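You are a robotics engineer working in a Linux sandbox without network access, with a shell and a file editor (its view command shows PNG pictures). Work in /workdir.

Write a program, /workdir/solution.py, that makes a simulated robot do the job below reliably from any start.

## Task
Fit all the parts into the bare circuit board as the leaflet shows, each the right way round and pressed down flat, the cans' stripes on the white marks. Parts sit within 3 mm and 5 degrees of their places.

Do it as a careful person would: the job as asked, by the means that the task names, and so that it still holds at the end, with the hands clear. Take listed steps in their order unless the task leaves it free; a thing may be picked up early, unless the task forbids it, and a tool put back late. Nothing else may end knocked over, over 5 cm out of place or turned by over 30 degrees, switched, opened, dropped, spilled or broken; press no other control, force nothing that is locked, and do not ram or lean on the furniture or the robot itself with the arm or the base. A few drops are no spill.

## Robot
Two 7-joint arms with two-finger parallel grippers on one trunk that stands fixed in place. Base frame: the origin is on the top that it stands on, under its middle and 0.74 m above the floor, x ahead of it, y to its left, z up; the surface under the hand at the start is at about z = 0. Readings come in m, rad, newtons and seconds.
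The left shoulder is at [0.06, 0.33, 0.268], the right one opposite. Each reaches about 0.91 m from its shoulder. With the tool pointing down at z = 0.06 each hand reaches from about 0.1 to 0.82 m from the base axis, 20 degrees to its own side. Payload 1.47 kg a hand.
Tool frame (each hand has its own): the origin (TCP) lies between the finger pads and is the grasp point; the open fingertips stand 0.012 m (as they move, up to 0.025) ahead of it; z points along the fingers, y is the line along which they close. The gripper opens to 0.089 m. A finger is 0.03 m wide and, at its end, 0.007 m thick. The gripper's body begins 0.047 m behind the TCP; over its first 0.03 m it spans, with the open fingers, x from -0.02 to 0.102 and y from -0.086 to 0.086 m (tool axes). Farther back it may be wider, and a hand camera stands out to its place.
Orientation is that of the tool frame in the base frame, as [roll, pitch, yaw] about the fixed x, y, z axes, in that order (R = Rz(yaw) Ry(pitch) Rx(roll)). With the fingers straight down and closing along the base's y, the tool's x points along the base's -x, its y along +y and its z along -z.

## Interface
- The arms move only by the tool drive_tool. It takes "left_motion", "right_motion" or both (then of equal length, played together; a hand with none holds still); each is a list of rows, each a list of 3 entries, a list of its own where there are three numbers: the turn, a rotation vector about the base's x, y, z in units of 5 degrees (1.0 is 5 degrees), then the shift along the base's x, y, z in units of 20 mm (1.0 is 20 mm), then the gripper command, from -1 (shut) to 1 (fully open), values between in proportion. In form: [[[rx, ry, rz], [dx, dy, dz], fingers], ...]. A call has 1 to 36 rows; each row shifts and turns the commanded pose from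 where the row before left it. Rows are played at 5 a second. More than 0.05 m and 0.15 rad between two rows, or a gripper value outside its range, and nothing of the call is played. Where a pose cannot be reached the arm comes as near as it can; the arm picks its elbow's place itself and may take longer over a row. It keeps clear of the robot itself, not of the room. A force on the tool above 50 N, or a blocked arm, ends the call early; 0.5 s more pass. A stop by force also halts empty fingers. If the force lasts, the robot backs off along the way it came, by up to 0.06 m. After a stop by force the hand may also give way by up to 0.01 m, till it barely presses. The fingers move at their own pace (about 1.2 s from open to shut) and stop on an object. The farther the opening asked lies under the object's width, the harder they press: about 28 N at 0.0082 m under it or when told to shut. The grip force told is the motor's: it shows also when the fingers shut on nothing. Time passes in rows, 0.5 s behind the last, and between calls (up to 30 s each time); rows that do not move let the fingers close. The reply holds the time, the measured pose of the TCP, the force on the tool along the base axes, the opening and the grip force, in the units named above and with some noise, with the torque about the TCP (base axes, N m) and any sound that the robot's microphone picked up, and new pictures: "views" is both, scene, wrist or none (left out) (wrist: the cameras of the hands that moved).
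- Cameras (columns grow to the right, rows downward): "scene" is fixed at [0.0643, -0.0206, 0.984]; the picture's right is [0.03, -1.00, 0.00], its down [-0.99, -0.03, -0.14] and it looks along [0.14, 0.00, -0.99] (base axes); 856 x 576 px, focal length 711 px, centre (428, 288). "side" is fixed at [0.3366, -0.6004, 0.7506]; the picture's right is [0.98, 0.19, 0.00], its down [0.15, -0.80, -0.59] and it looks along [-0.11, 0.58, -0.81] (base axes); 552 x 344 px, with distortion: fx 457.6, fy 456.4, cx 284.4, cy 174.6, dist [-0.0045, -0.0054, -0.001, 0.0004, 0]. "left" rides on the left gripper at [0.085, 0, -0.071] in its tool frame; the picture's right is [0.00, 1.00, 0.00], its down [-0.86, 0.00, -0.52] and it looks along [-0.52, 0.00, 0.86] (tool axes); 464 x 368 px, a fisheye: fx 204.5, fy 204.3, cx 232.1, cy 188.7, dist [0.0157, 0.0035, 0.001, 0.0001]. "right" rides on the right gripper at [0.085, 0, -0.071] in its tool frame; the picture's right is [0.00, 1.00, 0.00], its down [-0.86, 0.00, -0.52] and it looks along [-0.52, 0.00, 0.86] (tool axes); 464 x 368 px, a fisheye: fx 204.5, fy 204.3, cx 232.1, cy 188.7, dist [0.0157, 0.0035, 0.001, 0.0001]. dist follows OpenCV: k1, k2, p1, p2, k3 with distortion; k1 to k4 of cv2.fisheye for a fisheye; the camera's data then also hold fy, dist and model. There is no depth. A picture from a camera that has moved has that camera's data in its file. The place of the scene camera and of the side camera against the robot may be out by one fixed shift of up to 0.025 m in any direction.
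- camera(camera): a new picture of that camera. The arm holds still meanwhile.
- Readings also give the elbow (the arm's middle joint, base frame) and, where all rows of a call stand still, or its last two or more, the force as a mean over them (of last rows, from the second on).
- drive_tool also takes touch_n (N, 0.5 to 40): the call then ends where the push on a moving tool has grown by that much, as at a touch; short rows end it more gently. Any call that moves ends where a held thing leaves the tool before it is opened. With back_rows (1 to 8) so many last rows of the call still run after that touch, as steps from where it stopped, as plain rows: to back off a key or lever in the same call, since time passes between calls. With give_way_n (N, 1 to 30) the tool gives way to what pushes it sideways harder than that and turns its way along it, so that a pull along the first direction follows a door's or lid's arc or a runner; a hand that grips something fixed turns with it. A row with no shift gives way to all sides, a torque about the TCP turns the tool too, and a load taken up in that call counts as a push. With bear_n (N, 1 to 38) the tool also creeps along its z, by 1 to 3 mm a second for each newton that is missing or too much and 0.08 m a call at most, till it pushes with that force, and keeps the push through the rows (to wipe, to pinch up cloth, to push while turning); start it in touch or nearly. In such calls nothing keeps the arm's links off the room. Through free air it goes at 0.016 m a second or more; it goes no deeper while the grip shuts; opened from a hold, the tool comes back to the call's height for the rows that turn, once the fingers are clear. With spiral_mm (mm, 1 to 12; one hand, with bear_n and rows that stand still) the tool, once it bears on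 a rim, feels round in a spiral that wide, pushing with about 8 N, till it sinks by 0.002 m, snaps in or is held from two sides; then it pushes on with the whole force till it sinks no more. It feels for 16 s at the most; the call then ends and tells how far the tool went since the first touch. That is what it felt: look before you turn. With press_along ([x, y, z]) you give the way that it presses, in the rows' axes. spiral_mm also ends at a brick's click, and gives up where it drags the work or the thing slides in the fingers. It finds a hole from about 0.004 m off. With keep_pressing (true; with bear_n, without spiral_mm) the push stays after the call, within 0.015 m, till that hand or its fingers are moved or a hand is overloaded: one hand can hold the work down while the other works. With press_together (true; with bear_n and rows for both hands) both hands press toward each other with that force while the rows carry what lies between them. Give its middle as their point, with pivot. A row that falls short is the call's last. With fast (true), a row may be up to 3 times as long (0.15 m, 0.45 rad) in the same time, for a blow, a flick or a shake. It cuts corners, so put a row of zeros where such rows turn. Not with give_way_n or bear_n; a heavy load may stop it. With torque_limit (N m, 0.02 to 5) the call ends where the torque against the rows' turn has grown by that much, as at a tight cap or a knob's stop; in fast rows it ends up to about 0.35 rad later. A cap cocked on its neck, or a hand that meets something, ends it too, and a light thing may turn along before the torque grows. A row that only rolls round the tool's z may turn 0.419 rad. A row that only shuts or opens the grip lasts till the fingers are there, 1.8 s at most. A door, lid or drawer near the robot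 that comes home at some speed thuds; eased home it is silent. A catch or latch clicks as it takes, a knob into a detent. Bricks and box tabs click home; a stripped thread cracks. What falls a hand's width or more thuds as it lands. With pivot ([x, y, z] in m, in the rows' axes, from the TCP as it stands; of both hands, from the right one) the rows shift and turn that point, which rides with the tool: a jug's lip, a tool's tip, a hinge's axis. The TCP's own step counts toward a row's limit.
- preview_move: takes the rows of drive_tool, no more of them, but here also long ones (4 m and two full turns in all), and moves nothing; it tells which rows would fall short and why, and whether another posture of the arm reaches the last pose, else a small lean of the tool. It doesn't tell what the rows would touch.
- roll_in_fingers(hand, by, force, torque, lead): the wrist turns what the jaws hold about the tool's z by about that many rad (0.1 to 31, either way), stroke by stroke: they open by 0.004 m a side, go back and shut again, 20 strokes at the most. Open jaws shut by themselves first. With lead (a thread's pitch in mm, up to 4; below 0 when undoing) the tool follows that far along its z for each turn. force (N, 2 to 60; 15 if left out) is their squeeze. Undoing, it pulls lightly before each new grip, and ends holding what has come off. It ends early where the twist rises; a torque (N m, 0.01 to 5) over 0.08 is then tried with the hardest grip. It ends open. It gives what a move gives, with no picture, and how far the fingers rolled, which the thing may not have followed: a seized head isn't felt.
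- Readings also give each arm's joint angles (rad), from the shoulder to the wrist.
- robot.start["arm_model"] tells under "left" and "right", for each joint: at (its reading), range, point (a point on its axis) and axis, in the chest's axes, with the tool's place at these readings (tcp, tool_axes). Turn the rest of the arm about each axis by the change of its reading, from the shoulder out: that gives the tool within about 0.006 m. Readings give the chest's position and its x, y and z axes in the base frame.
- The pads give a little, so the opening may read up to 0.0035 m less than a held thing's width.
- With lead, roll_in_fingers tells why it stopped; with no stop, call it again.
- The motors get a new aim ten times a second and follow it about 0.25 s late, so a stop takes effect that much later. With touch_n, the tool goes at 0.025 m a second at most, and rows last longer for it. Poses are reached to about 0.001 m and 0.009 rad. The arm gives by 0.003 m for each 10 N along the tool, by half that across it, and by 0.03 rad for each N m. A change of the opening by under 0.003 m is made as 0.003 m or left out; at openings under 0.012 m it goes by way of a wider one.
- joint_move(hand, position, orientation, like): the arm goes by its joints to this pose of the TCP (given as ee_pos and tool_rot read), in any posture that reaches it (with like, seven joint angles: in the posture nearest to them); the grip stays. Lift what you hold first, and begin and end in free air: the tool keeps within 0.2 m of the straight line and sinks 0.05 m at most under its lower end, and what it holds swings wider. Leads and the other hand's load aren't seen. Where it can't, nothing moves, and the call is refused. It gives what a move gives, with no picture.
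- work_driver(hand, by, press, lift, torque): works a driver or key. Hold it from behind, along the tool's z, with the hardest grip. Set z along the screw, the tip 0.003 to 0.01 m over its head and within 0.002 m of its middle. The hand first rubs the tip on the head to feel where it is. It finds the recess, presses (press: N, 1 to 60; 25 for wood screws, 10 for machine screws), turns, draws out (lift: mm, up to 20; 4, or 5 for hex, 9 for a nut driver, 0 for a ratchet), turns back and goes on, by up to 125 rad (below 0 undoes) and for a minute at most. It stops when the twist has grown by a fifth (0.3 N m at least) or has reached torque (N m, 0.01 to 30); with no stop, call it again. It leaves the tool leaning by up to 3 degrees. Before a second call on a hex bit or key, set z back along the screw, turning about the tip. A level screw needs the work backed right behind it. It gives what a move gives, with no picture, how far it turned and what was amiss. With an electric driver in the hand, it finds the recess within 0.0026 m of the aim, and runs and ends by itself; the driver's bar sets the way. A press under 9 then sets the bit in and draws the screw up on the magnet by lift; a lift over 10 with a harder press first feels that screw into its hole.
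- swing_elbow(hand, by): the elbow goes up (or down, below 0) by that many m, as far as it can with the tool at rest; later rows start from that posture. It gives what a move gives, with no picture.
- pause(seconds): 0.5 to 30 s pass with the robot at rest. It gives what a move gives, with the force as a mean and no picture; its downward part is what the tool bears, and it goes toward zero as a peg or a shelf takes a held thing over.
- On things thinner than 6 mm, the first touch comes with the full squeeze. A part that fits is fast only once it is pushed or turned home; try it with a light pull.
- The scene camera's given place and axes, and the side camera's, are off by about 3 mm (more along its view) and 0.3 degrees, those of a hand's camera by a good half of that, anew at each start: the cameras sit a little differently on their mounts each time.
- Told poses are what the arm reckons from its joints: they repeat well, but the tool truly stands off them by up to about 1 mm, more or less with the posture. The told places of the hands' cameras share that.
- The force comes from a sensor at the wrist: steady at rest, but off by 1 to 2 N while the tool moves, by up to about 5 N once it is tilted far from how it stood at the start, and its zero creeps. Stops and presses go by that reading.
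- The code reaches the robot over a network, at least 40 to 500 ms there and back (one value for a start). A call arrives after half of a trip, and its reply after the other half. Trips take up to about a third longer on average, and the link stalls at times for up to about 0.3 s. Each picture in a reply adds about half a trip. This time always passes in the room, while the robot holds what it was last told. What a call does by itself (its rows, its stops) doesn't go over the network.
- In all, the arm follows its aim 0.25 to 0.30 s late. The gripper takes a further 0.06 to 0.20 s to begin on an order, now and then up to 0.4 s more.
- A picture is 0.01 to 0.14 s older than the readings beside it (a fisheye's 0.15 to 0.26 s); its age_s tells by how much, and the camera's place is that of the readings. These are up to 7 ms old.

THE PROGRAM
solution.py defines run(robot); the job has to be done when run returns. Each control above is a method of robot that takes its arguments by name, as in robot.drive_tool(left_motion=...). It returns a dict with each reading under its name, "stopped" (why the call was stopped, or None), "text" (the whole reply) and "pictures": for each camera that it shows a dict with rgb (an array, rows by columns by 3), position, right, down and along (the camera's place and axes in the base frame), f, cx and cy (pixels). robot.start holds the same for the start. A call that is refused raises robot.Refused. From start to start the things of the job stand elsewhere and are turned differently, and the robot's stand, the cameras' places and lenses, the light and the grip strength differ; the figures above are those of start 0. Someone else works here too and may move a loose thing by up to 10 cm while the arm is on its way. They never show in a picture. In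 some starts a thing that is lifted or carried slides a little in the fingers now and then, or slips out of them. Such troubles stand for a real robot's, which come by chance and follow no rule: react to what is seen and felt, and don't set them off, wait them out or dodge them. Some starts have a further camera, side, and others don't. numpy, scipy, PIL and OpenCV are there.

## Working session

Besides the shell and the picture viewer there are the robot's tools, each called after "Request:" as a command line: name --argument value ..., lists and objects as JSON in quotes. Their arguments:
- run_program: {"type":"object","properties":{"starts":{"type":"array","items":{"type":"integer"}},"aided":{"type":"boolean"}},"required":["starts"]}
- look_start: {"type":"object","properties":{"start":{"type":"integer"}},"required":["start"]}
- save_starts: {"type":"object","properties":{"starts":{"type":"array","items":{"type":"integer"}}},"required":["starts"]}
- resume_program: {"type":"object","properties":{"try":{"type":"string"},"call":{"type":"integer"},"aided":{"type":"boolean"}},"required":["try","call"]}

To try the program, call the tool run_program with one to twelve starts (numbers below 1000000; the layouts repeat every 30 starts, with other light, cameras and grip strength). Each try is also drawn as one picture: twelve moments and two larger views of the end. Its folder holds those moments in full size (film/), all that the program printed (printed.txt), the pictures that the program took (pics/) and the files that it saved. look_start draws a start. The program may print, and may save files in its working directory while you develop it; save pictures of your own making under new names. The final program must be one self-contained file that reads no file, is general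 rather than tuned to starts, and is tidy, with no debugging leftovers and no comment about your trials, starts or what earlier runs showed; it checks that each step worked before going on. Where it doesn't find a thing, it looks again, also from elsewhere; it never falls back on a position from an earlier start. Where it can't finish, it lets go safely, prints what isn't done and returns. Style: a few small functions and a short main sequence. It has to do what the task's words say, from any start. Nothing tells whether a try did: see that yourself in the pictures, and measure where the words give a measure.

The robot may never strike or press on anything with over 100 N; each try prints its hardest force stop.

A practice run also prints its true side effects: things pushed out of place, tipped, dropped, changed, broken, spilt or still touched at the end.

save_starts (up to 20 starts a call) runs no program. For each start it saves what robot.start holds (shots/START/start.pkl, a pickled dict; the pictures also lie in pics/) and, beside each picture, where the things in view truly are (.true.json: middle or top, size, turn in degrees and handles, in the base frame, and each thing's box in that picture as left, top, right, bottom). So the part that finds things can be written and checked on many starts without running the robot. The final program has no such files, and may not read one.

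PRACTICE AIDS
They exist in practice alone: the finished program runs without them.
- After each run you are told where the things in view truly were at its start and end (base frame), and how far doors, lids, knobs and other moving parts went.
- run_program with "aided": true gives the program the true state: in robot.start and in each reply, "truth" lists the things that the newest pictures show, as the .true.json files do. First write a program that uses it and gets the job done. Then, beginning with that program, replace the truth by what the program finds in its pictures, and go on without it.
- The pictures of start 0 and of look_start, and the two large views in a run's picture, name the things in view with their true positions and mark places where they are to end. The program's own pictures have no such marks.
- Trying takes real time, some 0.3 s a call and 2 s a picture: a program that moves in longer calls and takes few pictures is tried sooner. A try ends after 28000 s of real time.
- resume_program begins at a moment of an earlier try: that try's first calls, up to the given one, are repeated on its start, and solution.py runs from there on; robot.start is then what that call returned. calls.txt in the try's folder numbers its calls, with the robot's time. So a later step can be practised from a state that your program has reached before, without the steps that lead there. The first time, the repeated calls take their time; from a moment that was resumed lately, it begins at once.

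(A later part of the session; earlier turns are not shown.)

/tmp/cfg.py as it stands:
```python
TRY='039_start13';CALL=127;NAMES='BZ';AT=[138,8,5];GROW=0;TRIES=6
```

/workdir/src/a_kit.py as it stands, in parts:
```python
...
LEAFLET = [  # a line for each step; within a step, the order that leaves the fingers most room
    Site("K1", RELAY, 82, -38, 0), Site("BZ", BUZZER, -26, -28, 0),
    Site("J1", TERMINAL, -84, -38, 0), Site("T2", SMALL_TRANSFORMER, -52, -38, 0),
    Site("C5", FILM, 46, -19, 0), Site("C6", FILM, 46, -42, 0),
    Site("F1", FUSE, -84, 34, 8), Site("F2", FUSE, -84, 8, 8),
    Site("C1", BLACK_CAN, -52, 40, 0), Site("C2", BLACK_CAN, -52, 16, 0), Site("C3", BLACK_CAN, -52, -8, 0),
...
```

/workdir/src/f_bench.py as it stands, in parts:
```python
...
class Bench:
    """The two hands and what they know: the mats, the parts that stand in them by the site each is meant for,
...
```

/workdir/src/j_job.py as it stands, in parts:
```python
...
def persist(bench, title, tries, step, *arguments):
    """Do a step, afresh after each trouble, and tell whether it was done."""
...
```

```bash
cd /workdir && cat src/f_bench.py src/g_grip.py src/c_board.py; cat dev/z0.py; cat dev/zdrop.py; cat dev/plan.py; cat dev/tr.sh
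```

```text
# ---------------------------------------------------------------- the bench

LOOKOUTS = [(0.27, 0.20, 0), (0.33, 0.31, 10), (0.26, 0.33, 50), (0.32, 0.14, 0)]  # x, y and yaw of the left hand
STROKE = 4.5 * MM  # how much wider than a part the fingers open in a tight place


class Bench:
    """The two hands and what they know: the mats, the parts that stand in them by the site each is meant for,
    the holes that each stood in, the seated parts, where the hands have gone for a grip, and where a part that
    has fallen was left."""

    def __init__(self, robot):
        self.hands = [Hand(robot, "right", -1), Hand(robot, "left", 1)]
        self.mats, self.loose, self.homes, self.seated, self.tried = [], {}, {}, [], []
        self.left_at, self.clear_to = None, 0

    def other(self, hand):
        return self.hands[hand is self.hands[0]]

    def make_way_for(self, hand):
        self.other(hand).park()

    def parts(self, hand):
        return ([(grown(site.kind.hull, 2 * MM), frame) for site, frame in self.loose.items()]
                + [(site.kind.hull, hand.board @ seat(site)) for site in self.seated])

    def ground(self, hand):
        return [(box(None, 2000, 2000, (-30, 0)), pose())] + self.mats + [(solid, hand.board) for solid in HOLDER]

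    def leaflet(self, hand):
        """The room where the leaflet leans: behind the mats, the board and every place where a part has lain."""
        edge = max(carried(frame, solid.corners)[:, 0].max() for solid, frame in self.ground(hand)[1:])
        return box(None, (0, 300), 1000, (-100, 320)), pose(max(edge + 0.03, self.clear_to) * X, turn(Y, 30))

    def obstacles(self, hand):
        return [*self.parts(hand), *self.ground(hand), self.leaflet(hand)]

    def known(self, hand):
        """What stands out of the ground and could be taken for a part that is sought."""
        return self.parts(hand) + [(solid, hand.board) for solid in HOLDER[1:]]


def calibrate(hand):
    """Find the board, then fit its pose and the camera's mount to views of it from many sides."""
    for x, y in ((0.30, 0), (0.30, 0.1), (0.30, -0.1), (0.24, 0)):
        hand.travel(pointing_down([x, y, 0.15]))
        views = [hand.look()]
        board = find_board(views[0], hand.mount)
        if board is not None:
            break
    else:
        raise Trouble("the board was not found")
    for x, y, yaw, pitch in ((0.035, 0, 0, 25), (0.035, 0, 0, -20), (0.02, 0.07, 0, 0), (0.02, -0.07, 0, 0),
                             (0.01, 0, 90, 0), (0, 0, 180, 0)):
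        hand.move(pointing_down(board[:3, 3] + [x, y, 0.075], yaw * hand.side, pitch))
        views.append(hand.look())
    hand.board, hand.mount, count = fit_board(views, board, hand.mount, (6 * MM, 3 * MM, 1 * MM), 1)
    if count < 50:
        raise Trouble("the board's pads did not show well enough")


def look_round(bench, hand, lookouts):
    bench.make_way_for(hand)
    hand.asked, views = WIDEST, []
    for x, y, yaw in lookouts:
        tool = pointing_down([x, y * hand.side, HUB[2]], yaw * hand.side)
        if hand.can_reach(tool):
            with contextlib.suppress(Astray):
                hand.travel(tool)
            views.append(hand.look())
    return views


def look_all_over(bench, lookouts):
    return [view for hand in bench.hands for view in look_round(bench, hand, lookouts)]


def take_stock(bench, sites, views):
    """Find the mats, and the parts for some sites that stand in them, the larger ones first."""
    bench.mats, bench.loose = find_mats(views) or bench.mats, {}
    for site in sorted(sites, key=lambda site: -site.kind.size.prod()):
        frame = find_standing(site.kind, views, bench.mats, bench.hands[1].board) if bench.mats else None
        if frame is not None:
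            bench.loose[site] = frame
            views = [view.without([(site.kind.hull, frame)]) for view in views]


def survey(bench):
    """Calibrate both hands and find the parts."""
    views = []
    for hand in bench.hands:
        bench.make_way_for(hand)
        hand.asked = WIDEST
        calibrate(hand)
        views += look_round(bench, hand, LOOKOUTS)
    take_stock(bench, LEAFLET, views)


# ---------------------------------------------------------------- gripping

Option = namedtuple("Option", "cost hand grip tools")
WRIST = [box(None, (-20, 110), 172, (-100, -47)), box(None, (-50, 110), 172, (-200, -100)),
         box(None, 200, 200, (-370, -200))]


def grip_at(kind, place, axes):
    """The grip with the fingertips at a place on a part and the tool's axes so, centred on what the pads meet."""
    tips = pose(place, axes)
    solids = [carried(inverse(tips), solid.corners) for solid in kind.whole]
    met = [y for corners in solids for y in corners[:, 1]
           if (corners.min(0) < [13 * MM, 1, -0.5 * MM]).all() and corners[:, 0].max() > -13 * MM] or [0]
    width = max(met) - min(met)
    return Grip(kind, inverse(tips @ pose([0, min(met) + width / 2, -fingertip(width)])), width)


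def upright_grips(kind, lowest):
    """Grips from a part's top, each with a cost. The best is low, closes on its sides and sees its front, which
    matters most on a part that can roll; but some parts would keel over between fingers on their sides."""
    keels = kind in (HEAT_SINK, BUZZER)
    costs = {90: 0.6, 270: 0.6, 0: 0, 180: 0} if keels else {90: 0, 270: 0.05, 0: 0.15, 180: 0.15}
    return [(cost * (1 + 5 * kind.rolls) + 15 * (tip - lowest), grip_at(kind, tip * Z, turn(Z, angle) @ DOWN))
            for angle, cost in costs.items()
            for tip in lowest + np.array([0, 2, 4]) * MM if tip == lowest or tip < kind.high[2] - 7 * MM]


def clearance(tool, width, obstacles, stroke=STROKE):
    """The least gap between the obstacles and a hand that closes on a part of some width, or opens from it."""
    points = []
    for solid in fingers(width, stroke) + WRIST:
        low, high = solid.corners.min(0), solid.corners.max(0)
        step = max(2.5 * MM, (high - low).min() / 8)
        ticks = [np.linspace(*ends, int((ends[1] - ends[0]) / step) + 2) for ends in zip(low, high)]
        points.append(np.stack(np.meshgrid(*ticks), -1).reshape(-1, 3))
    near = [thing for thing in obstacles if gaps(carried(tool, [0 * Z, -0.2 * Z]), [thing]).min() < 0.15]
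    return gaps(carried(tool, np.vstack(points)), near).min() if near else np.inf


def tightness(gap):
    """The cost of a gap between a hand and other things; an overlap costs most."""
    return 0.05 * max(1.5 - gap / MM, 0) + 0.5 * max(-gap / MM, 0)


def grip_options(bench, hands, grips, places):
    """Each hand with each grip, priced for holding the part at all of some places, each a pose as a hand sees it."""
    options = []
    for hand in hands:
        obstacles = bench.obstacles(hand)
        for cost, grip in grips:
            tools = [place(hand) @ inverse(grip.held) for place in places]
            if grip.width > 3 * MM and max(tool[2, 2] for tool in tools) < -0.45:
                cost += max(map(hand.strain, tools)) + 0.01 * (hand.aim[2, 3] > 0.25)
                cost += sum(tightness(clearance(tool, grip.width, obstacles)) for tool in tools)
                options.append(Option(cost, hand, grip, tools))
    return options


def choose(bench, options):
    """The cheapest of some options that its hand can reach; one like those tried before costs more."""
    def price(option):
        repeats = sum(is_near(option.tools[0], old, 5 * MM, 15) for old in bench.tried)
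        return option.cost + 0.25 * repeats ** 2

    for option in sorted(options, key=price)[:24]:
        if option.cost < 4:
            bench.make_way_for(option.hand)
            if all(map(option.hand.can_reach, option.tools)):
                bench.tried.append(option.tools[0])
                return option
    raise Trouble("no grip is in reach")


def hovering(tool):
    return backed(tool, max(0.09 - tool[2, 3], 0.03) / -tool[2, 2])


def pick_up(bench, hand, frame, grip):
    tool = frame @ inverse(grip.held)
    roomy = clearance(tool, grip.width, bench.obstacles(hand), 3 * STROKE) > 0
    hand.open(grip.width + STROKE * (1 + 2 * roomy))
    hand.travel(hovering(tool))
    body, tips = carried(frame, grip.kind.hull.corners), carried(tool, fingertip(grip.width) * Z)
    floor = ground_under(body.mean(0), bench.ground(hand))
    flat = frame[2, 2] < 0.9 and body[:, 2].max() < floor + 11 * MM and tips[2] < floor + 2.5 * MM
    hand.close_on(frame, grip, flat)
    hand.move(backed(hand.aim, 12 * MM), pace=6 * MM)


def let_go(hand):
    hand.open(min(max(hand.opening, 0) + STROKE, WIDEST))
    hand.drive([backed(hand.aim, 0.02)], pace=10 * MM)
    hand.drive([raised(hand.aim)])


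def take_standing(bench, site):
    """Look closely at a part in its mat and pick it up; the hand that holds it is returned."""
    kind, seen = site.kind, bench.loose.pop(site)
    places = [lambda hand: seen, lambda hand: hand.board @ seat(site)]
    options = grip_options(bench, bench.hands, upright_grips(kind, kind.tip), places)
    bench.loose[site] = seen
    _, hand, grip, tools = choose(bench, options)
    hand.asked = WIDEST
    hand.travel(hovering(tools[0]))
    del bench.loose[site]
    frame = confirm_standing(kind, seen, hand.look().without(bench.parts(hand)), hand.board)
    if frame is None:
        take_stock(bench, list(bench.loose), look_all_over(bench, LOOKOUTS))
        raise Trouble("the part does not stand where it did")
    if degrees_between(seen, frame) > 30:
        if degrees_between(frame, hand.board) < 10:
            bench.loose[site] = frame
        else:
            bench.left_at = carried(frame, kind.middle)
        raise Trouble("the part is not turned as it seemed from afar")
    bench.homes[site] = frame
    pick_up(bench, hand, frame, grip)
    return hand


# ---------------------------------------------------------------- the board

def level_grid(middle, radius, step):
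    ticks = np.arange(-round(radius / step), round(radius / step) + 1) * step
    return middle + np.dstack(np.meshgrid(ticks, ticks)) @ np.array([X, Y])


def peak(scores):
    """The best score of a map, and its (column, row) from the map's middle, to a part of a cell."""
    row, column = np.unravel_index(scores.argmax(), scores.shape)
    place = np.array([column, row], float)
    for axis, (line, at) in enumerate([(scores[row], column), (scores[:, column], row)]):
        if 0 < at < len(line) - 1:
            before, top, after = line[at - 1:at + 2]
            place[axis] += (before - after) / (2 * (before - 2 * top + after) - 1e-9)
    return scores.max(), place - (np.array(scores.shape[::-1]) - 1) / 2


def seen_pads(view, board, reach):
    """The solder pads that show within reach of where they should be, and their pixels."""
    step = 0.2 * MM
    radius = np.linalg.norm(level_grid(0, 2.4 * MM, step), axis=-1)
    ring = blur((radius > 1 * MM) & (radius < 2.1 * MM), 3)
    found, pixels = [], []
    for pad in PADS:
        patch = carried(board, level_grid(pad, 2.4 * MM + reach, step))
        if view.covers(patch).all():
            score, place = peak(cv2.matchTemplate(view.sample(patch)[..., 0].copy(), ring, cv2.TM_CCOEFF_NORMED))
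            if score > 0.6 and np.abs(place).max() * step < reach - step:
                found.append(pad)
                pixels.append(view.pixels(carried(board, pad + np.r_[place * step, 0])))
    return np.reshape(found, (-1, 3)), np.reshape(pixels, (-1, 2))


def fit_board(views, board, mount, reaches, doubt):
    """The board's pose and the camera's mount from the pads in the views, and how many pads agree.

    doubt scales how far the mount may change: 1 to calibrate, near 0 to keep it."""
    spread = doubt * np.repeat([4 * MM, np.radians(0.4)], 3)
    step = np.zeros(12)

    def moved(step):
        return nudged(board, step[:6]), nudged(mount, step[6:])

    def errors(step, seen):
        frame, camera = moved(step)
        misses = [(view.remount(camera).pixels(carried(frame, points)) - pixels).ravel()
                  for view, (points, pixels) in zip(views, seen)]
        level = np.r_[(frame[2, 3] - BOARD_TOP) / MM, frame[:2, 2] / 0.01]
        return np.concatenate([0.3 * step[6:] / spread, 0.3 * level, *misses])

    for reach in reaches:
        seen = [seen_pads(view.remount(moved(step)[1]), moved(step)[0], reach) for view in views]
        step = least_squares(errors, step, loss="cauchy", f_scale=0.5, x_scale=MM, args=[seen]).x
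    return *moved(step), int((np.abs(errors(step, seen)[9:]).reshape(-1, 2).max(1) < 0.6).sum())


def patches(views, height, test):
    """The pose and sides of each level patch at a height whose colour passes a test in all near views."""
    step = 1.5 * MM
    points = level_grid(HUB * [1, 1, 0] + height * Z, 0.54, step)
    shown, failed = np.zeros((2, *points.shape[:2]), bool)
    for view in views:
        near = view.covers(points) & (np.linalg.norm((points - view.place)[..., :2], axis=-1) < 0.22)
        shown |= near
        failed |= near & ~test(*np.moveaxis(view.sample(points), -1, 0))
    mask = (blur(shown & ~failed, 1.5) > 0.4).astype(np.uint8)
    for outline in cv2.findContours(mask, cv2.RETR_EXTERNAL, cv2.CHAIN_APPROX_SIMPLE)[0]:
        centre, sides, angle = cv2.minAreaRect(outline)
        axes = turn(Z, angle + 90 * (sides[0] < sides[1]))
        yield pose(points[0, 0] + np.r_[centre, 0] * step, axes), np.sort(sides)[::-1] * step


def find_board(view, mount):
    """The bare board's pose, from its green face and its pads; None if it doesn't show."""
    for frame, sides in patches([view], BOARD_TOP, lambda r, g, b: (g > 1.2 * b) & (g > 1.5 * r)):
        if np.abs(sides - BOARD_SIZE).max() < 12 * MM:
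            fits = [fit_board([view], frame @ pose(axes=turn(Z, half)), mount, (4 * MM, 2 * MM), 0.01)
                    for half in (0, 180)]
            board, _, count = max(fits, key=lambda fit: fit[2])
            if count >= 10:
                return board
    return None


def find_mats(views):
    """The mats as solids with their poses, with a margin for their dim edges."""
    return [(box(None, *sides / MM + 5, (-MAT_TOP / MM, 0)), frame)
            for frame, sides in patches(views, MAT_TOP, lambda r, g, b: (r > 1.25 * g) & (b > 0.95 * g))
            if sides.min() > 0.08]


# ================= dev tracing
import pickle,sys,time,traceback
np.set_printoptions(precision=1,suppress=True,linewidth=200)
LOG=[];OUT=open('trace.txt','w');STATE=dict(t=0,truth=[],site=None);SHORT=[]
def P(*a): print('[%4.0f]'%STATE['t'],*a,file=OUT,flush=True)
def desc(F,ref=None):
    ref=pose(axes=turn(Z,-90)) if ref is None else ref
    return '%s%s'%((F[:3,3]-ref[:3,3])*1000,np.degrees(turn_between(ref,F)))
def wrap(name,after=None,before=None,owner=None):
    f=getattr(owner,name) if owner else globals()[name]
    def w(*a,**k):
        if before: before(*a,**k)
        r=f(*a,**k)
        if after: after(r,*a,**k)
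        return r
    if owner: setattr(owner,name,w)
    else: globals()[name]=w
class Spy:
    def __init__(s,robot): s.r=robot;s.start=robot.start;s.Refused=robot.Refused;s.n=0
    def __getattr__(s,name):
        f=getattr(s.r,name)
        def call(**k):
            s.n+=1
            try: r=f(**k)
            except s.Refused as e: P('REFUSED',name,e);raise
            STATE['t']=r.get('time',STATE['t']);STATE['reply']=r
            if r.get('truth'): STATE['truth']=r['truth']
            if r.get('stopped'): P('STOPPED',s.n,r['stopped'][:150])
            for l in r['text'].split('\n'):
                if l.startswith('heard') and 'snap' not in l: P(l[:100])
            if name=='preview_move' and 'every row is in reach' not in r['text']: P('PREVIEW',r['text'][:300].replace('\n',' '))
            return r
        return call
def _look(view,hand):
    c=sys._getframe(2).f_code.co_name;c=sys._getframe(3).f_code.co_name if c=='<listcomp>' else c;r=STATE['reply']
    LOG.append(dict(tag=(STATE['site'],c),arm=hand.name,pictures=r['pictures'],truth=r.get('truth'),tool=view.tool,opening=hand.opening,mount=hand.mount,board=hand.board,grip=hand.grip and tuple(hand.grip)[1:],time=STATE['t'],n=hand.robot.n,
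        loose={s.name:f for s,f in STATE['bench'].loose.items()},seated=[s.name for s in STATE['bench'].seated],mats=[(s.corners.max(0)[:2]*2,f) for s,f in STATE['bench'].mats]))
wrap('look',_look,owner=Hand)
wrap('__init__',lambda r,b,robot:STATE.update(bench=b),owner=Bench)
wrap('calibrate',lambda r,h:P('cal',h.name,desc(h.board),h.mount[:3,3]*1000))
def _fit(b,title,*a): STATE['site']=title.split()[-1];STATE['tries']=0;STATE['notes']=[];P('=====',title,'call',b.hands[0].robot.n)
def _fitted(r,b,title,*a):
    if STATE['tries']>1 or STATE['notes'] or not r: SHORT.append('%s:%d%s'%(STATE['site'],STATE['tries'],','.join(STATE['notes'])))
wrap('persist',_fitted,_fit)
wrap('choose',lambda r,b,o:P('choose',r.hand.name,[(round(float(x.cost),2),x.hand.name[0],round(x.hand.heading(x.tools[0])),round(x.grip.width*1000))+(('*',) if x is r else ()) for x in sorted(o,key=lambda o:o[0])[:3]],round(r.cost,2)))
def near_truth(p,d=0.02): return [(t['name'][:12],t['yaw'],t.get('tilt'),np.round(np.array(t['centre'])*1000).tolist()) for t in STATE['truth'] if np.linalg.norm(np.array(t['centre'])-p)<d]
wrap('confirm_standing',lambda r,k,seen,v,b:P('confirm',desc(seen),'->',r is not None and desc(r)))
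wrap('close_on',lambda r,h,f,g,flat=0:P('closed %.1f %.1f'%(g.width*1000,h.opening*1000),(h.grip.held-g.held)[:3,3]*1000,h.force,flat and 'flat' or ''),lambda *a:STATE.update(path=[]),owner=Hand)
wrap('open',lambda r,h,w:w==0 and sys._getframe(2).f_code.co_name=='close_on' and STATE.update(shut=[(p*1000,f) for p,f in STATE['path'][-2:]]+[round(h.opening*1000,1)]),owner=Hand)
wrap('roll_of_can',lambda r,k,f,v:P('roll',desc(r,f),near_truth(r[:3,3],.025)))
wrap('find_lying',lambda r,k,v,g,l:P('spots',[np.round(s*1000).tolist() for s in r]))
wrap('confirm_lying',lambda r,k,s,v,g:P('lying',len(v),'%.2f'%r[1],(carried(r[0],k.middle)*1000,'z',r[0][:3,2]*100,'x',r[0][:3,0]*100),near_truth(s,.03)))
wrap('confirm_held',lambda r,k,f,a,v:P('held',desc(inverse(f)@r,pose()),near_truth(r[:3,3],.03)))
wrap('lay_down',lambda r,b,h:P('laid',h.tool[:3,3]*1000))
def _caught(r,h,un): P('  caught' if r else '  free',((STATE['path'][0][0]-STATE['p0'])@h.tool[:3,:3])*1000,(STATE['path'][0][1]-un)@h.tool[:3,:3])
wrap('caught',_caught,lambda h,un:STATE.update(path=[],p0=h.tool[:3,3]))
def _press(r,h,goal,un,hard,deep):
    STATE['tries']+=hard<10;T=h.board@seat([s for s in LEAFLET if s.name==STATE['site']][0])
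    if h.grip: at=desc(h.tool@h.grip.held,T)
    else: at='top';STATE['notes'].append('top')
    P(' press',hard,'SNAP'*h.snapped,at,' '.join('%.1f/%.0f'%((p-goal[:3,3])[2]*1000,f[2]-un[2]) for p,f in STATE['path']))
wrap('press',_press,lambda *a,**k:STATE.update(path=[]))
wrap('read',lambda r,h,reply:STATE.setdefault('path',[]).append((h.tool[:3,3],h.force)),owner=Hand)
wrap('drive',None,lambda h,g,*a,**k:STATE.update(goal=g[-1]),owner=Hand)
wrap('swing_to',lambda r,h,t,j:j is not PARKED and (P('swung',h.name,h.joints),STATE.get('notes',[]).append('swing')),owner=Hand)
def _trouble(s,*a):
    Exception.__init__(s,*a);P('TROUBLE',*a,STATE.get('shut') if 'close on' in a[0] else '',[(desc(h.tool,STATE['goal']),STATE['goal'][:3,3]*1000,round(h.heading(STATE['goal'])),h.joints,[l for l in STATE['reply']['text'].split('\n') if not l.startswith(('left_','right_','chest','time'))]) for h in STATE['bench'].hands if 'sent' in a[0] and h.name in a[0]],[f.name for f in traceback.extract_stack()[-8:-1] if f.name not in('w','run','<module>','_run_code')])
Trouble.__init__=_trouble
_run=run
def run(robot):
    spy=Spy(robot);t0=time.process_time()
    try: _run(spy)
    finally:
        b=STATE['bench'];last={}
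        for t in robot.camera(camera='scene').get('truth') or []:
            for s in b.seated:
                if np.linalg.norm(carried(b.hands[0].board@seat(s),s.kind.middle)-t['centre'])<.009: last[s.name]=t.get('tilt')
        print('tilts',len(last),{k:v for k,v in last.items() if v and v>1})
        pickle.dump(LOG,open('log.pkl','wb'));print(' '.join(SHORT),'cpu %.0f'%(time.process_time()-t0))
# dev only: let chosen parts go in mid-carry
_travel=Hand.travel;DONE=set();RNG=None
def _drop_travel(self,goal):
    global RNG
    if RNG is None: RNG=np.random.default_rng(SEED+int(abs(self.robot.start['left_ee_pos'][0])*1e4))
    if self.grip and STATE['site'] in DROP and STATE['site'] not in DONE:
        DONE.add(STATE['site']);rows=self.rows(self.route(goal)[:-1],40*MM,8);k=int(RNG.integers(min(3,len(rows)-2),len(rows)-1))
        rows=[[a,b,c if i<k else (self.opening+.008)/WIDEST*2-1] for i,(a,b,c) in enumerate(rows)][:k+3]
        for i in range(0,len(rows),36): self.read(self.robot.drive_tool(**{self.name+'_motion':rows[i:i+36]}))
        self.aim=self.tool;self.grip=None;P('DROPPED at',self.tool[:3,3]*1000);STATE['notes'].append('drop')
        raise Trouble('forced drop')
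    return _travel(self,goal)
Hand.travel=_drop_travel
def _look_only(b,s):
    if s in b.loose: insert(b,take_standing(b,s),s,False)
    h,f=search(b,s.kind);b.loose[s]=f
def _run(robot):
    global DROP
    DROP=PLAN[round(robot.start['left_ee_pos'][0]*1e4)].split()
    b=Bench(robot);persist(b,'survey',1,survey)
    for s in LEAFLET:
        b.left_at=None
        if s.name in DROP or ALL: persist(b,s.name,TRIES,_look_only if LOOK else fit,s)
    if ALL: persist(b,'clear',2,clear_away)
import pickle,sys
# usage: plan.py "SEED=1;..." start:names ...
plan={round(pickle.load(open('/workdir/shots/%d/start.pkl'%(int(a.split(':')[0])%30),'rb'))['left_ee_pos'][0]*1e4):a.split(':')[1] for a in sys.argv[2:]}
open('/tmp/cfg.py','w').write(sys.argv[1]+'\nPLAN=%r\n'%plan)
#!/bin/sh
# brief trace
grep -v -e ' press ' -e '  caught' -e '  free' -e PREVIEW -e 'cal ' -e 'forced drop' "$@" | cut -c1-420 | sed "s/array//g; s/  */ /g; s/'_drop_travel', //g; s/'persist', //g; s/'_run', //g"
```

```bash
cd /workdir && cat dev/un.py; cat > dev/zonly.py <<'E'
# dev only: fit only some sites
def _run(robot):
    b=Bench(robot);persist(b,'survey',1,survey)
    for s in LEAFLET:
        b.left_at=None
        if s.name in ONLY: persist(b,s.name,TRIES,fit,s)
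E
echo "ONLY='K1 BZ C1 C2 C3'.split();TRIES=1" > /tmp/cfg.py; ./build.sh dev/z0.py /tmp/cfg.py dev/zonly.py; cat src/a_kit.py | sed -n 95,258p
```

```text
exec(open('/workdir/dev/t.py').read())
import json
from PIL import Image
def load(run):
    out=[]
    for f in sorted(glob.glob('/workdir/runs/%s/pics/*.json'%run),key=lambda f:int(f.split('/')[-1].split('_')[0])):
        n,arm=f.split('/')[-1][:-5].split('_')[:2];n=int(n)
        if n==0 or arm not in('left','right'): continue
        d=json.load(open(f));d['rgb']=np.array(Image.open(f[:-5]+'.png').convert('RGB'));out.append((n,arm,d))
    return out
def mk(d,mount,opening=WIDEST):
    T=told_pose(d)@inverse(NOM);return View(d,T,mount).without([(s,T) for s in fingers(opening)])
def cal(Ps):
    C={}
    for arm in('right','left'):
        V=[mk(d,NOM) for n,a,d in Ps if a==arm][:7]
        C[arm]=fit_board(V,TRUE_BOARD,NOM,(6*MM,3*MM,1*MM),1)
    return C
class B: pass
def stock(Ps,C):
    V=[mk(d,C[a][1]) for arm in('right','left') for n,a,d in [p for p in Ps if p[1]==arm][7:11]]
    b=B();b.hands=[B(),B()];b.hands[1].board=C['left'][0];b.mats=[];take_stock(b,LEAFLET,V);return b
1674 solution.py
    return Solid(material, np.roll(normals, axis + 1, 1), offsets * MM, faces, np.roll(corners, axis + 1, 1) * MM)


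def box(material, x, y, z):
    """A box; each side is given as a range, or as a width about the middle."""
    (x0, x1), (y0, y1) = (side if isinstance(side, tuple) else (-side / 2, side / 2) for side in (x, y))
    return prism(material, [(x0, y0), (x1, y0), (x1, y1), (x0, y1)], *z)


def arc(radius, degrees=range(0, 360, 15), middle=(0, 0)):
    return middle + radius * np.c_[np.cos(np.radians(degrees)), np.sin(np.radians(degrees))]


def can(material, radius, height):
    return [prism(material, arc(radius), 0, height),
            prism("metal", arc(0.8 * radius), height - 1, height + 0.1),
            prism("metal", arc(radius + 0.2, range(-122, -57, 16)), 0.11 * height, height - 0.3)]


def hull(corners):
    planes = np.unique(ConvexHull(corners).equations.round(6), axis=0)
    return Solid(None, planes[:, :3], -planes[:, 3], np.zeros(len(planes), int), corners)


def grown(solid, margin):
    return solid._replace(offsets=solid.offsets + margin)


def gaps(points, things):
    """For each point: how far it lies outside the nearest of some things, each a convex solid and its pose."""
    return np.min([(carried(inverse(frame), points) @ solid.normals.T - solid.offsets).max(-1)
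                   for solid, frame in things], axis=0)


def cast(solids, frame, origin, rays):
    """For each ray: the face that it meets first (6 numbers a solid, -1 for none) and its distance."""
    local = inverse(frame)
    origin, rays = carried(local, origin), (rays.reshape(-1, 3) @ local[:3, :3].T).astype(np.float32)
    face, depth = np.full(len(rays), -1), np.full(len(rays), np.inf, np.float32)
    for number, solid in enumerate(solids):
        slope = solid.normals.astype(np.float32) @ rays.T + 1e-9
        distance = (solid.offsets - solid.normals @ origin).astype(np.float32)[:, None] / slope
        entries = np.where(slope < 0, distance, 0)
        entry = entries.max(0)
        hit = np.flatnonzero((entry < np.where(slope > 0, distance, np.inf).min(0)) & (entry < depth) & (entry > 0))
        face[hit], depth[hit] = 6 * number + solid.faces[entries[:, hit].argmax(0)], entry[hit]
    return face, depth


def facing_grid(middle, ahead, radius, step):
    """A square of points across a line of sight, set askew so that no edge runs along its rows."""
    across = turn(ahead, 27) @ unit(np.cross(ahead, np.eye(3)[np.abs(ahead).argmin()]))
    axes = np.array([across, np.cross(ahead, across)])
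    ticks = np.arange(-radius, radius + step, step)
    return middle + np.dstack(np.meshgrid(ticks, ticks)) @ axes, axes


class Kind:
    """A kind of part: its body, its pins, and how far above its underside the fingertips go."""

    def __init__(self, name, body, pins, tip, pin_width=1.0, rolls=False):
        self.name, self.body, self.tip, self.rolls = name, body, tip * MM, rolls
        self.pins, self.pin_width = np.array([(x, y, 0) for x, y in pins]) * MM, pin_width * MM
        self.whole = body + [box("metal", (x - pin_width / 2, x + pin_width / 2), (y - 0.5, y + 0.5), (-PIN / MM, 0))
                             for x, y in pins]
        self.materials = sorted({solid.material for solid in body})
        self.hull = hull(np.vstack([solid.corners for solid in body]))
        self.low, self.high = self.hull.corners.min(0), self.hull.corners.max(0)
        self.size, self.middle = self.high - self.low, (self.high + self.low) / 2
        self.radius = np.linalg.norm(self.hull.corners - self.middle, axis=1).max()

    def looks(self):
        """For each of the SIGHTS: evenly spread points of the body that show, their materials, and each one's area."""
        step = self.radius / 11
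        materials = np.array([self.materials.index(solid.material) for solid in self.body] + [-1])
        points, shown = [], []
        for sight in SIGHTS:
            eye = self.middle + 0.15 * sight
            rays = unit(facing_grid(self.middle, -sight, self.radius, step)[0].reshape(-1, 3) - eye)
            face, depth = cast(self.body, pose(), eye, rays)
            order = np.argsort(depth)
            points.append(eye + rays[order] * np.minimum(depth[order], 0.15 + self.radius)[:, None])
            shown.append(materials[face[order] // 6])
        count = (np.array(shown) >= 0).sum(1).max()
        return np.array(points, np.float32)[:, :count], np.array(shown)[:, :count], (step / MM) ** 2

    def rests(self):
        """The ways to rest on level ground, standing in holes first: which way is up, and the height of the middle."""
        shell, rests = hull(np.vstack([solid.corners for solid in self.whole])), []
        for height, *down in sorted(zip(shell.offsets - shell.normals @ self.middle, *shell.normals.T)):
            up = -np.array(down)
            stable = gaps(self.middle - height * up, [(shell, pose())]) < 0.4 * MM
            if stable and all(up @ old < 0.95 for old, _ in rests):
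                rests.append((up, height))
        return [(Z, self.middle[2]), *rests]

    def twins(self):
        """The turns about the middle after which the body fills nearly the same room."""
        return [pose(self.middle - axes @ self.middle, axes) for axes in Rotation.create_group("O").as_matrix()
                if np.abs(np.abs(axes) @ self.size - self.size).max() < 2 * MM]


RELAY = Kind("relay", [box("blue", 19, 15.4, (0, 15.5)), box("lettering", 13, 2, (15, 15.6))],
             [(-6, 6), (7, 0), (-6, -6)], 3)
BUZZER = Kind("buzzer", [prism("black", arc(6), 0, 9.5), prism("metal", arc(1, range(0, 360, 45)), 9, 9.6)],
              [(-3.8, 0), (3.8, 0)], 2, rolls=True)
SMALL_TRANSFORMER = Kind("small transformer", [
    box("black", 18, 16, (0, 3)), box("blue", 19, 6, (3, 18)), box("yellow", 12.5, 14.5, (4.5, 15))],
    [(0, 6), (-6, -6), (6, -6)], 4)
TERMINAL = Kind("terminal", [box("green", 16, 12, (0, 17))]
                + [prism("metal", arc(2.3, range(0, 360, 30), (x, 0)), 16, 17.1) for x in (-3.8, 3.8)]
                + [box("hollow", (x - 2.2, x + 2.2), (-6.1, -5), (2.8, 7.3)) for x in (-3.8, 3.8)],
                [(-3.8, 0), (3.8, 0)], 4)
FILM = Kind("film capacitor", [box("red", 24.8, 9.2, (0.6, 19))], [(-11, 0), (11, 0)], 5)
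FUSE = Kind("fuse", [box("orange", 19, 5, (0, 10)), box("orange", 19, 6, (10, 12.5))],
            [(-4.6, 0), (4.6, 0)], 3.5, pin_width=5)
BLACK_CAN = Kind("black can", can("black", 8, 26.3), [(0, 3.75), (0, -3.75)], 10, rolls=True)
CARD = Kind("control card", [
    box("green", 40, 1.6, (3.5, 28)), box("black", 34, 4, (0, 3.5)),
    box("black", (-14, 2), (-3.5, -0.8), (12, 20)), box("blue", (7.5, 16.5), (-5, -0.8), (14.5, 23.5))],
    [(-15, 0), (-10, 0), (15, 0)], 16)
HEAT_SINK = Kind("heat sink", [box("metal", 56, (-3.5, -0.5), (0, 38))]
                 + [box("shaded", (x - 0.6, x + 0.6), (-0.5, 8.5), (0, 38)) for x in np.linspace(-27.4, 27.4, 11)]
                 + [box("shaded", 54, (-0.5, -0.4), (0, 37.8))]
                 + [box("black", (x - 5, x + 5), (-8, -3.5), (4, 13)) for x in (-17, 0, 17)],
                 [(-24, 0), (24, 0), (0, -7)], 22)
BROWN_CAN = Kind("brown can", can("brown", 12.5, 39.3), [(0, 5), (0, -5)], 22, rolls=True)
INDUCTOR = Kind("inductor", [box("tan", 16, 26, (0, 2))]
                + [prism("copper", arc(r, middle=(0, 19.5)), -x, x, axis=0) for r, x in ((17.6, 4), (15.3, 7.2))],
                [(0, 10), (0, -10)], 15)
LARGE_TRANSFORMER = Kind("large transformer", [
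    box("black", 36, 38, (0, 4)), box("yellow", 42, 15, (1.5, 42)), box("yellow", 29, 33, (10, 34)),
    box("black", 33, 35, (34, 35.5)), box("metal", 32, 9, (41, 42.1))],
    [(-10, 16), (10, 16), (-15, -16), (-5, -16), (5, -16), (15, -16)], 18)
STRIPED = (BLACK_CAN, BROWN_CAN)
KEYED = (RELAY, SMALL_TRANSFORMER, LARGE_TRANSFORMER)  # these look alike from front and back, but their pins don't

Site = namedtuple("Site", "name kind x y z")
LEAFLET = [  # a line for each step; within a step, the order that leaves the fingers most room
    Site("K1", RELAY, 82, -38, 0), Site("BZ", BUZZER, -26, -28, 0),
    Site("J1", TERMINAL, -84, -38, 0), Site("T2", SMALL_TRANSFORMER, -52, -38, 0),
    Site("C5", FILM, 46, -19, 0), Site("C6", FILM, 46, -42, 0),
    Site("F1", FUSE, -84, 34, 8), Site("F2", FUSE, -84, 8, 8),
    Site("C1", BLACK_CAN, -52, 40, 0), Site("C2", BLACK_CAN, -52, 16, 0), Site("C3", BLACK_CAN, -52, -8, 0),
    Site("U1", CARD, 4, -42, 0),
    Site("Q1", HEAT_SINK, -4, 44, 0), Site("Q2", HEAT_SINK, 64, 44, 0),
    Site("C4", BROWN_CAN, 46, 10, 0), Site("L1", INDUCTOR, 84, 4, 0),
    Site("T1", LARGE_TRANSFORMER, -4, 3, 0)]
MAT_TOP, BOARD_TOP = 14 * MM, 20 * MM
BOARD_SIZE = (200 * MM, 110 * MM)
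HOLDER = ([box(None, 242, 146, (-20, 0))]
          + [box(None, (x - 9, x + 9), (y - 4, y + 4), (0, 6)) for x in (-106, 106) for y in (-22, 24)]
          + [box(None, (-96, -72), (y - 4, y + 4), (0, 8)) for y in (8, 34)])


def seat(site):
    """A site's pose on the board."""
    return pose(np.array([site.x, site.y, site.z]) * MM)


PADS = np.vstack([carried(seat(site), site.kind.pins) for site in LEAFLET if not site.z])
```

Request:
run_program --starts '[46]' --aided true

```text
start 46: the program ran to its end; ended at 1652 s after 1624 calls; force stops 0; side effects: tht can a is still touched; picture: runs/045_start46/film.png
truly, at the start (base frame, m): round buzzer middle [0.198, 0.163, 0.016], turned -90.0 degrees; blue relay middle [0.198, -0.223, 0.019], turned -90.0 degrees; green terminal connector middle [0.198, 0.287, 0.02], turned -90.0 degrees; small transformer middle [0.198, 0.225, 0.02], turned -90.0 degrees; red film capacitor middle [0.198, -0.285, 0.021], turned -90.0 degrees; red film capacitor middle [0.198, -0.347, 0.021], turned -90.0 degrees; orange blade fuse middle [0.26, 0.287, 0.017], turned -90.0 degrees; orange blade fuse middle [0.26, 0.225, 0.017], turned -90.0 degrees; black can capacitor middle [0.322, 0.287, 0.024], turned -90.0 degrees; black can capacitor middle [0.322, 0.225, 0.024], turned -90.0 degrees; black can capacitor middle [0.26, 0.163, 0.024], turned -90.0 degrees; green control card middle [0.259, -0.223, 0.025], turned -90.0 degrees; heat sink middle [0.323, -0.232, 0.03], turned -90.0 degrees; heat sink middle [0.323, -0.338, 0.03], turned -90.0 degrees; copper ring inductor middle [0.26, -0.291, 0.03], turned -90.0 degrees; brown can capacitor middle [0.26, -0.347, 0.031], turned -90.0 degrees
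truly, at the end (base frame, m): round buzzer middle [0.217, -0.004, 0.022], turned -90.0 degrees; blue relay middle [0.207, -0.112, 0.025], turned -90.0 degrees; green terminal connector middle [0.198, 0.287, 0.02], turned -90.0 degrees; small transformer middle [0.198, 0.225, 0.02], turned -90.0 degrees; red film capacitor middle [0.198, -0.285, 0.021], turned -90.0 degrees; red film capacitor middle [0.198, -0.347, 0.021], turned -90.0 degrees; orange blade fuse middle [0.26, 0.287, 0.017], turned -90.0 degrees; orange blade fuse middle [0.26, 0.225, 0.017], turned -90.0 degrees; black can capacitor middle [0.234, 0.024, 0.043], turned -54.0 degrees; black can capacitor middle [0.234, 0.167, 0.022], turned 180.0 degrees; black can capacitor middle [0.265, 0.165, 0.022], turned -180.0 degrees; green control card middle [0.259, -0.223, 0.025], turned -90.0 degrees; heat sink middle [0.323, -0.232, 0.03], turned -90.0 degrees; heat sink middle [0.323, -0.338, 0.03], turned -90.0 degrees; copper ring inductor middle [0.26, -0.291, 0.03], turned -90.0 degrees; brown can capacitor middle [0.26, -0.347, 0.031], turned -90.0 degrees
C1: the pins did not find their holes
C2: the pins did not find their holes
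C3: the pins did not find their holes
tilts 2 {}
BZ:26top C1:40 C2:40 C3:40 cpu 26
```

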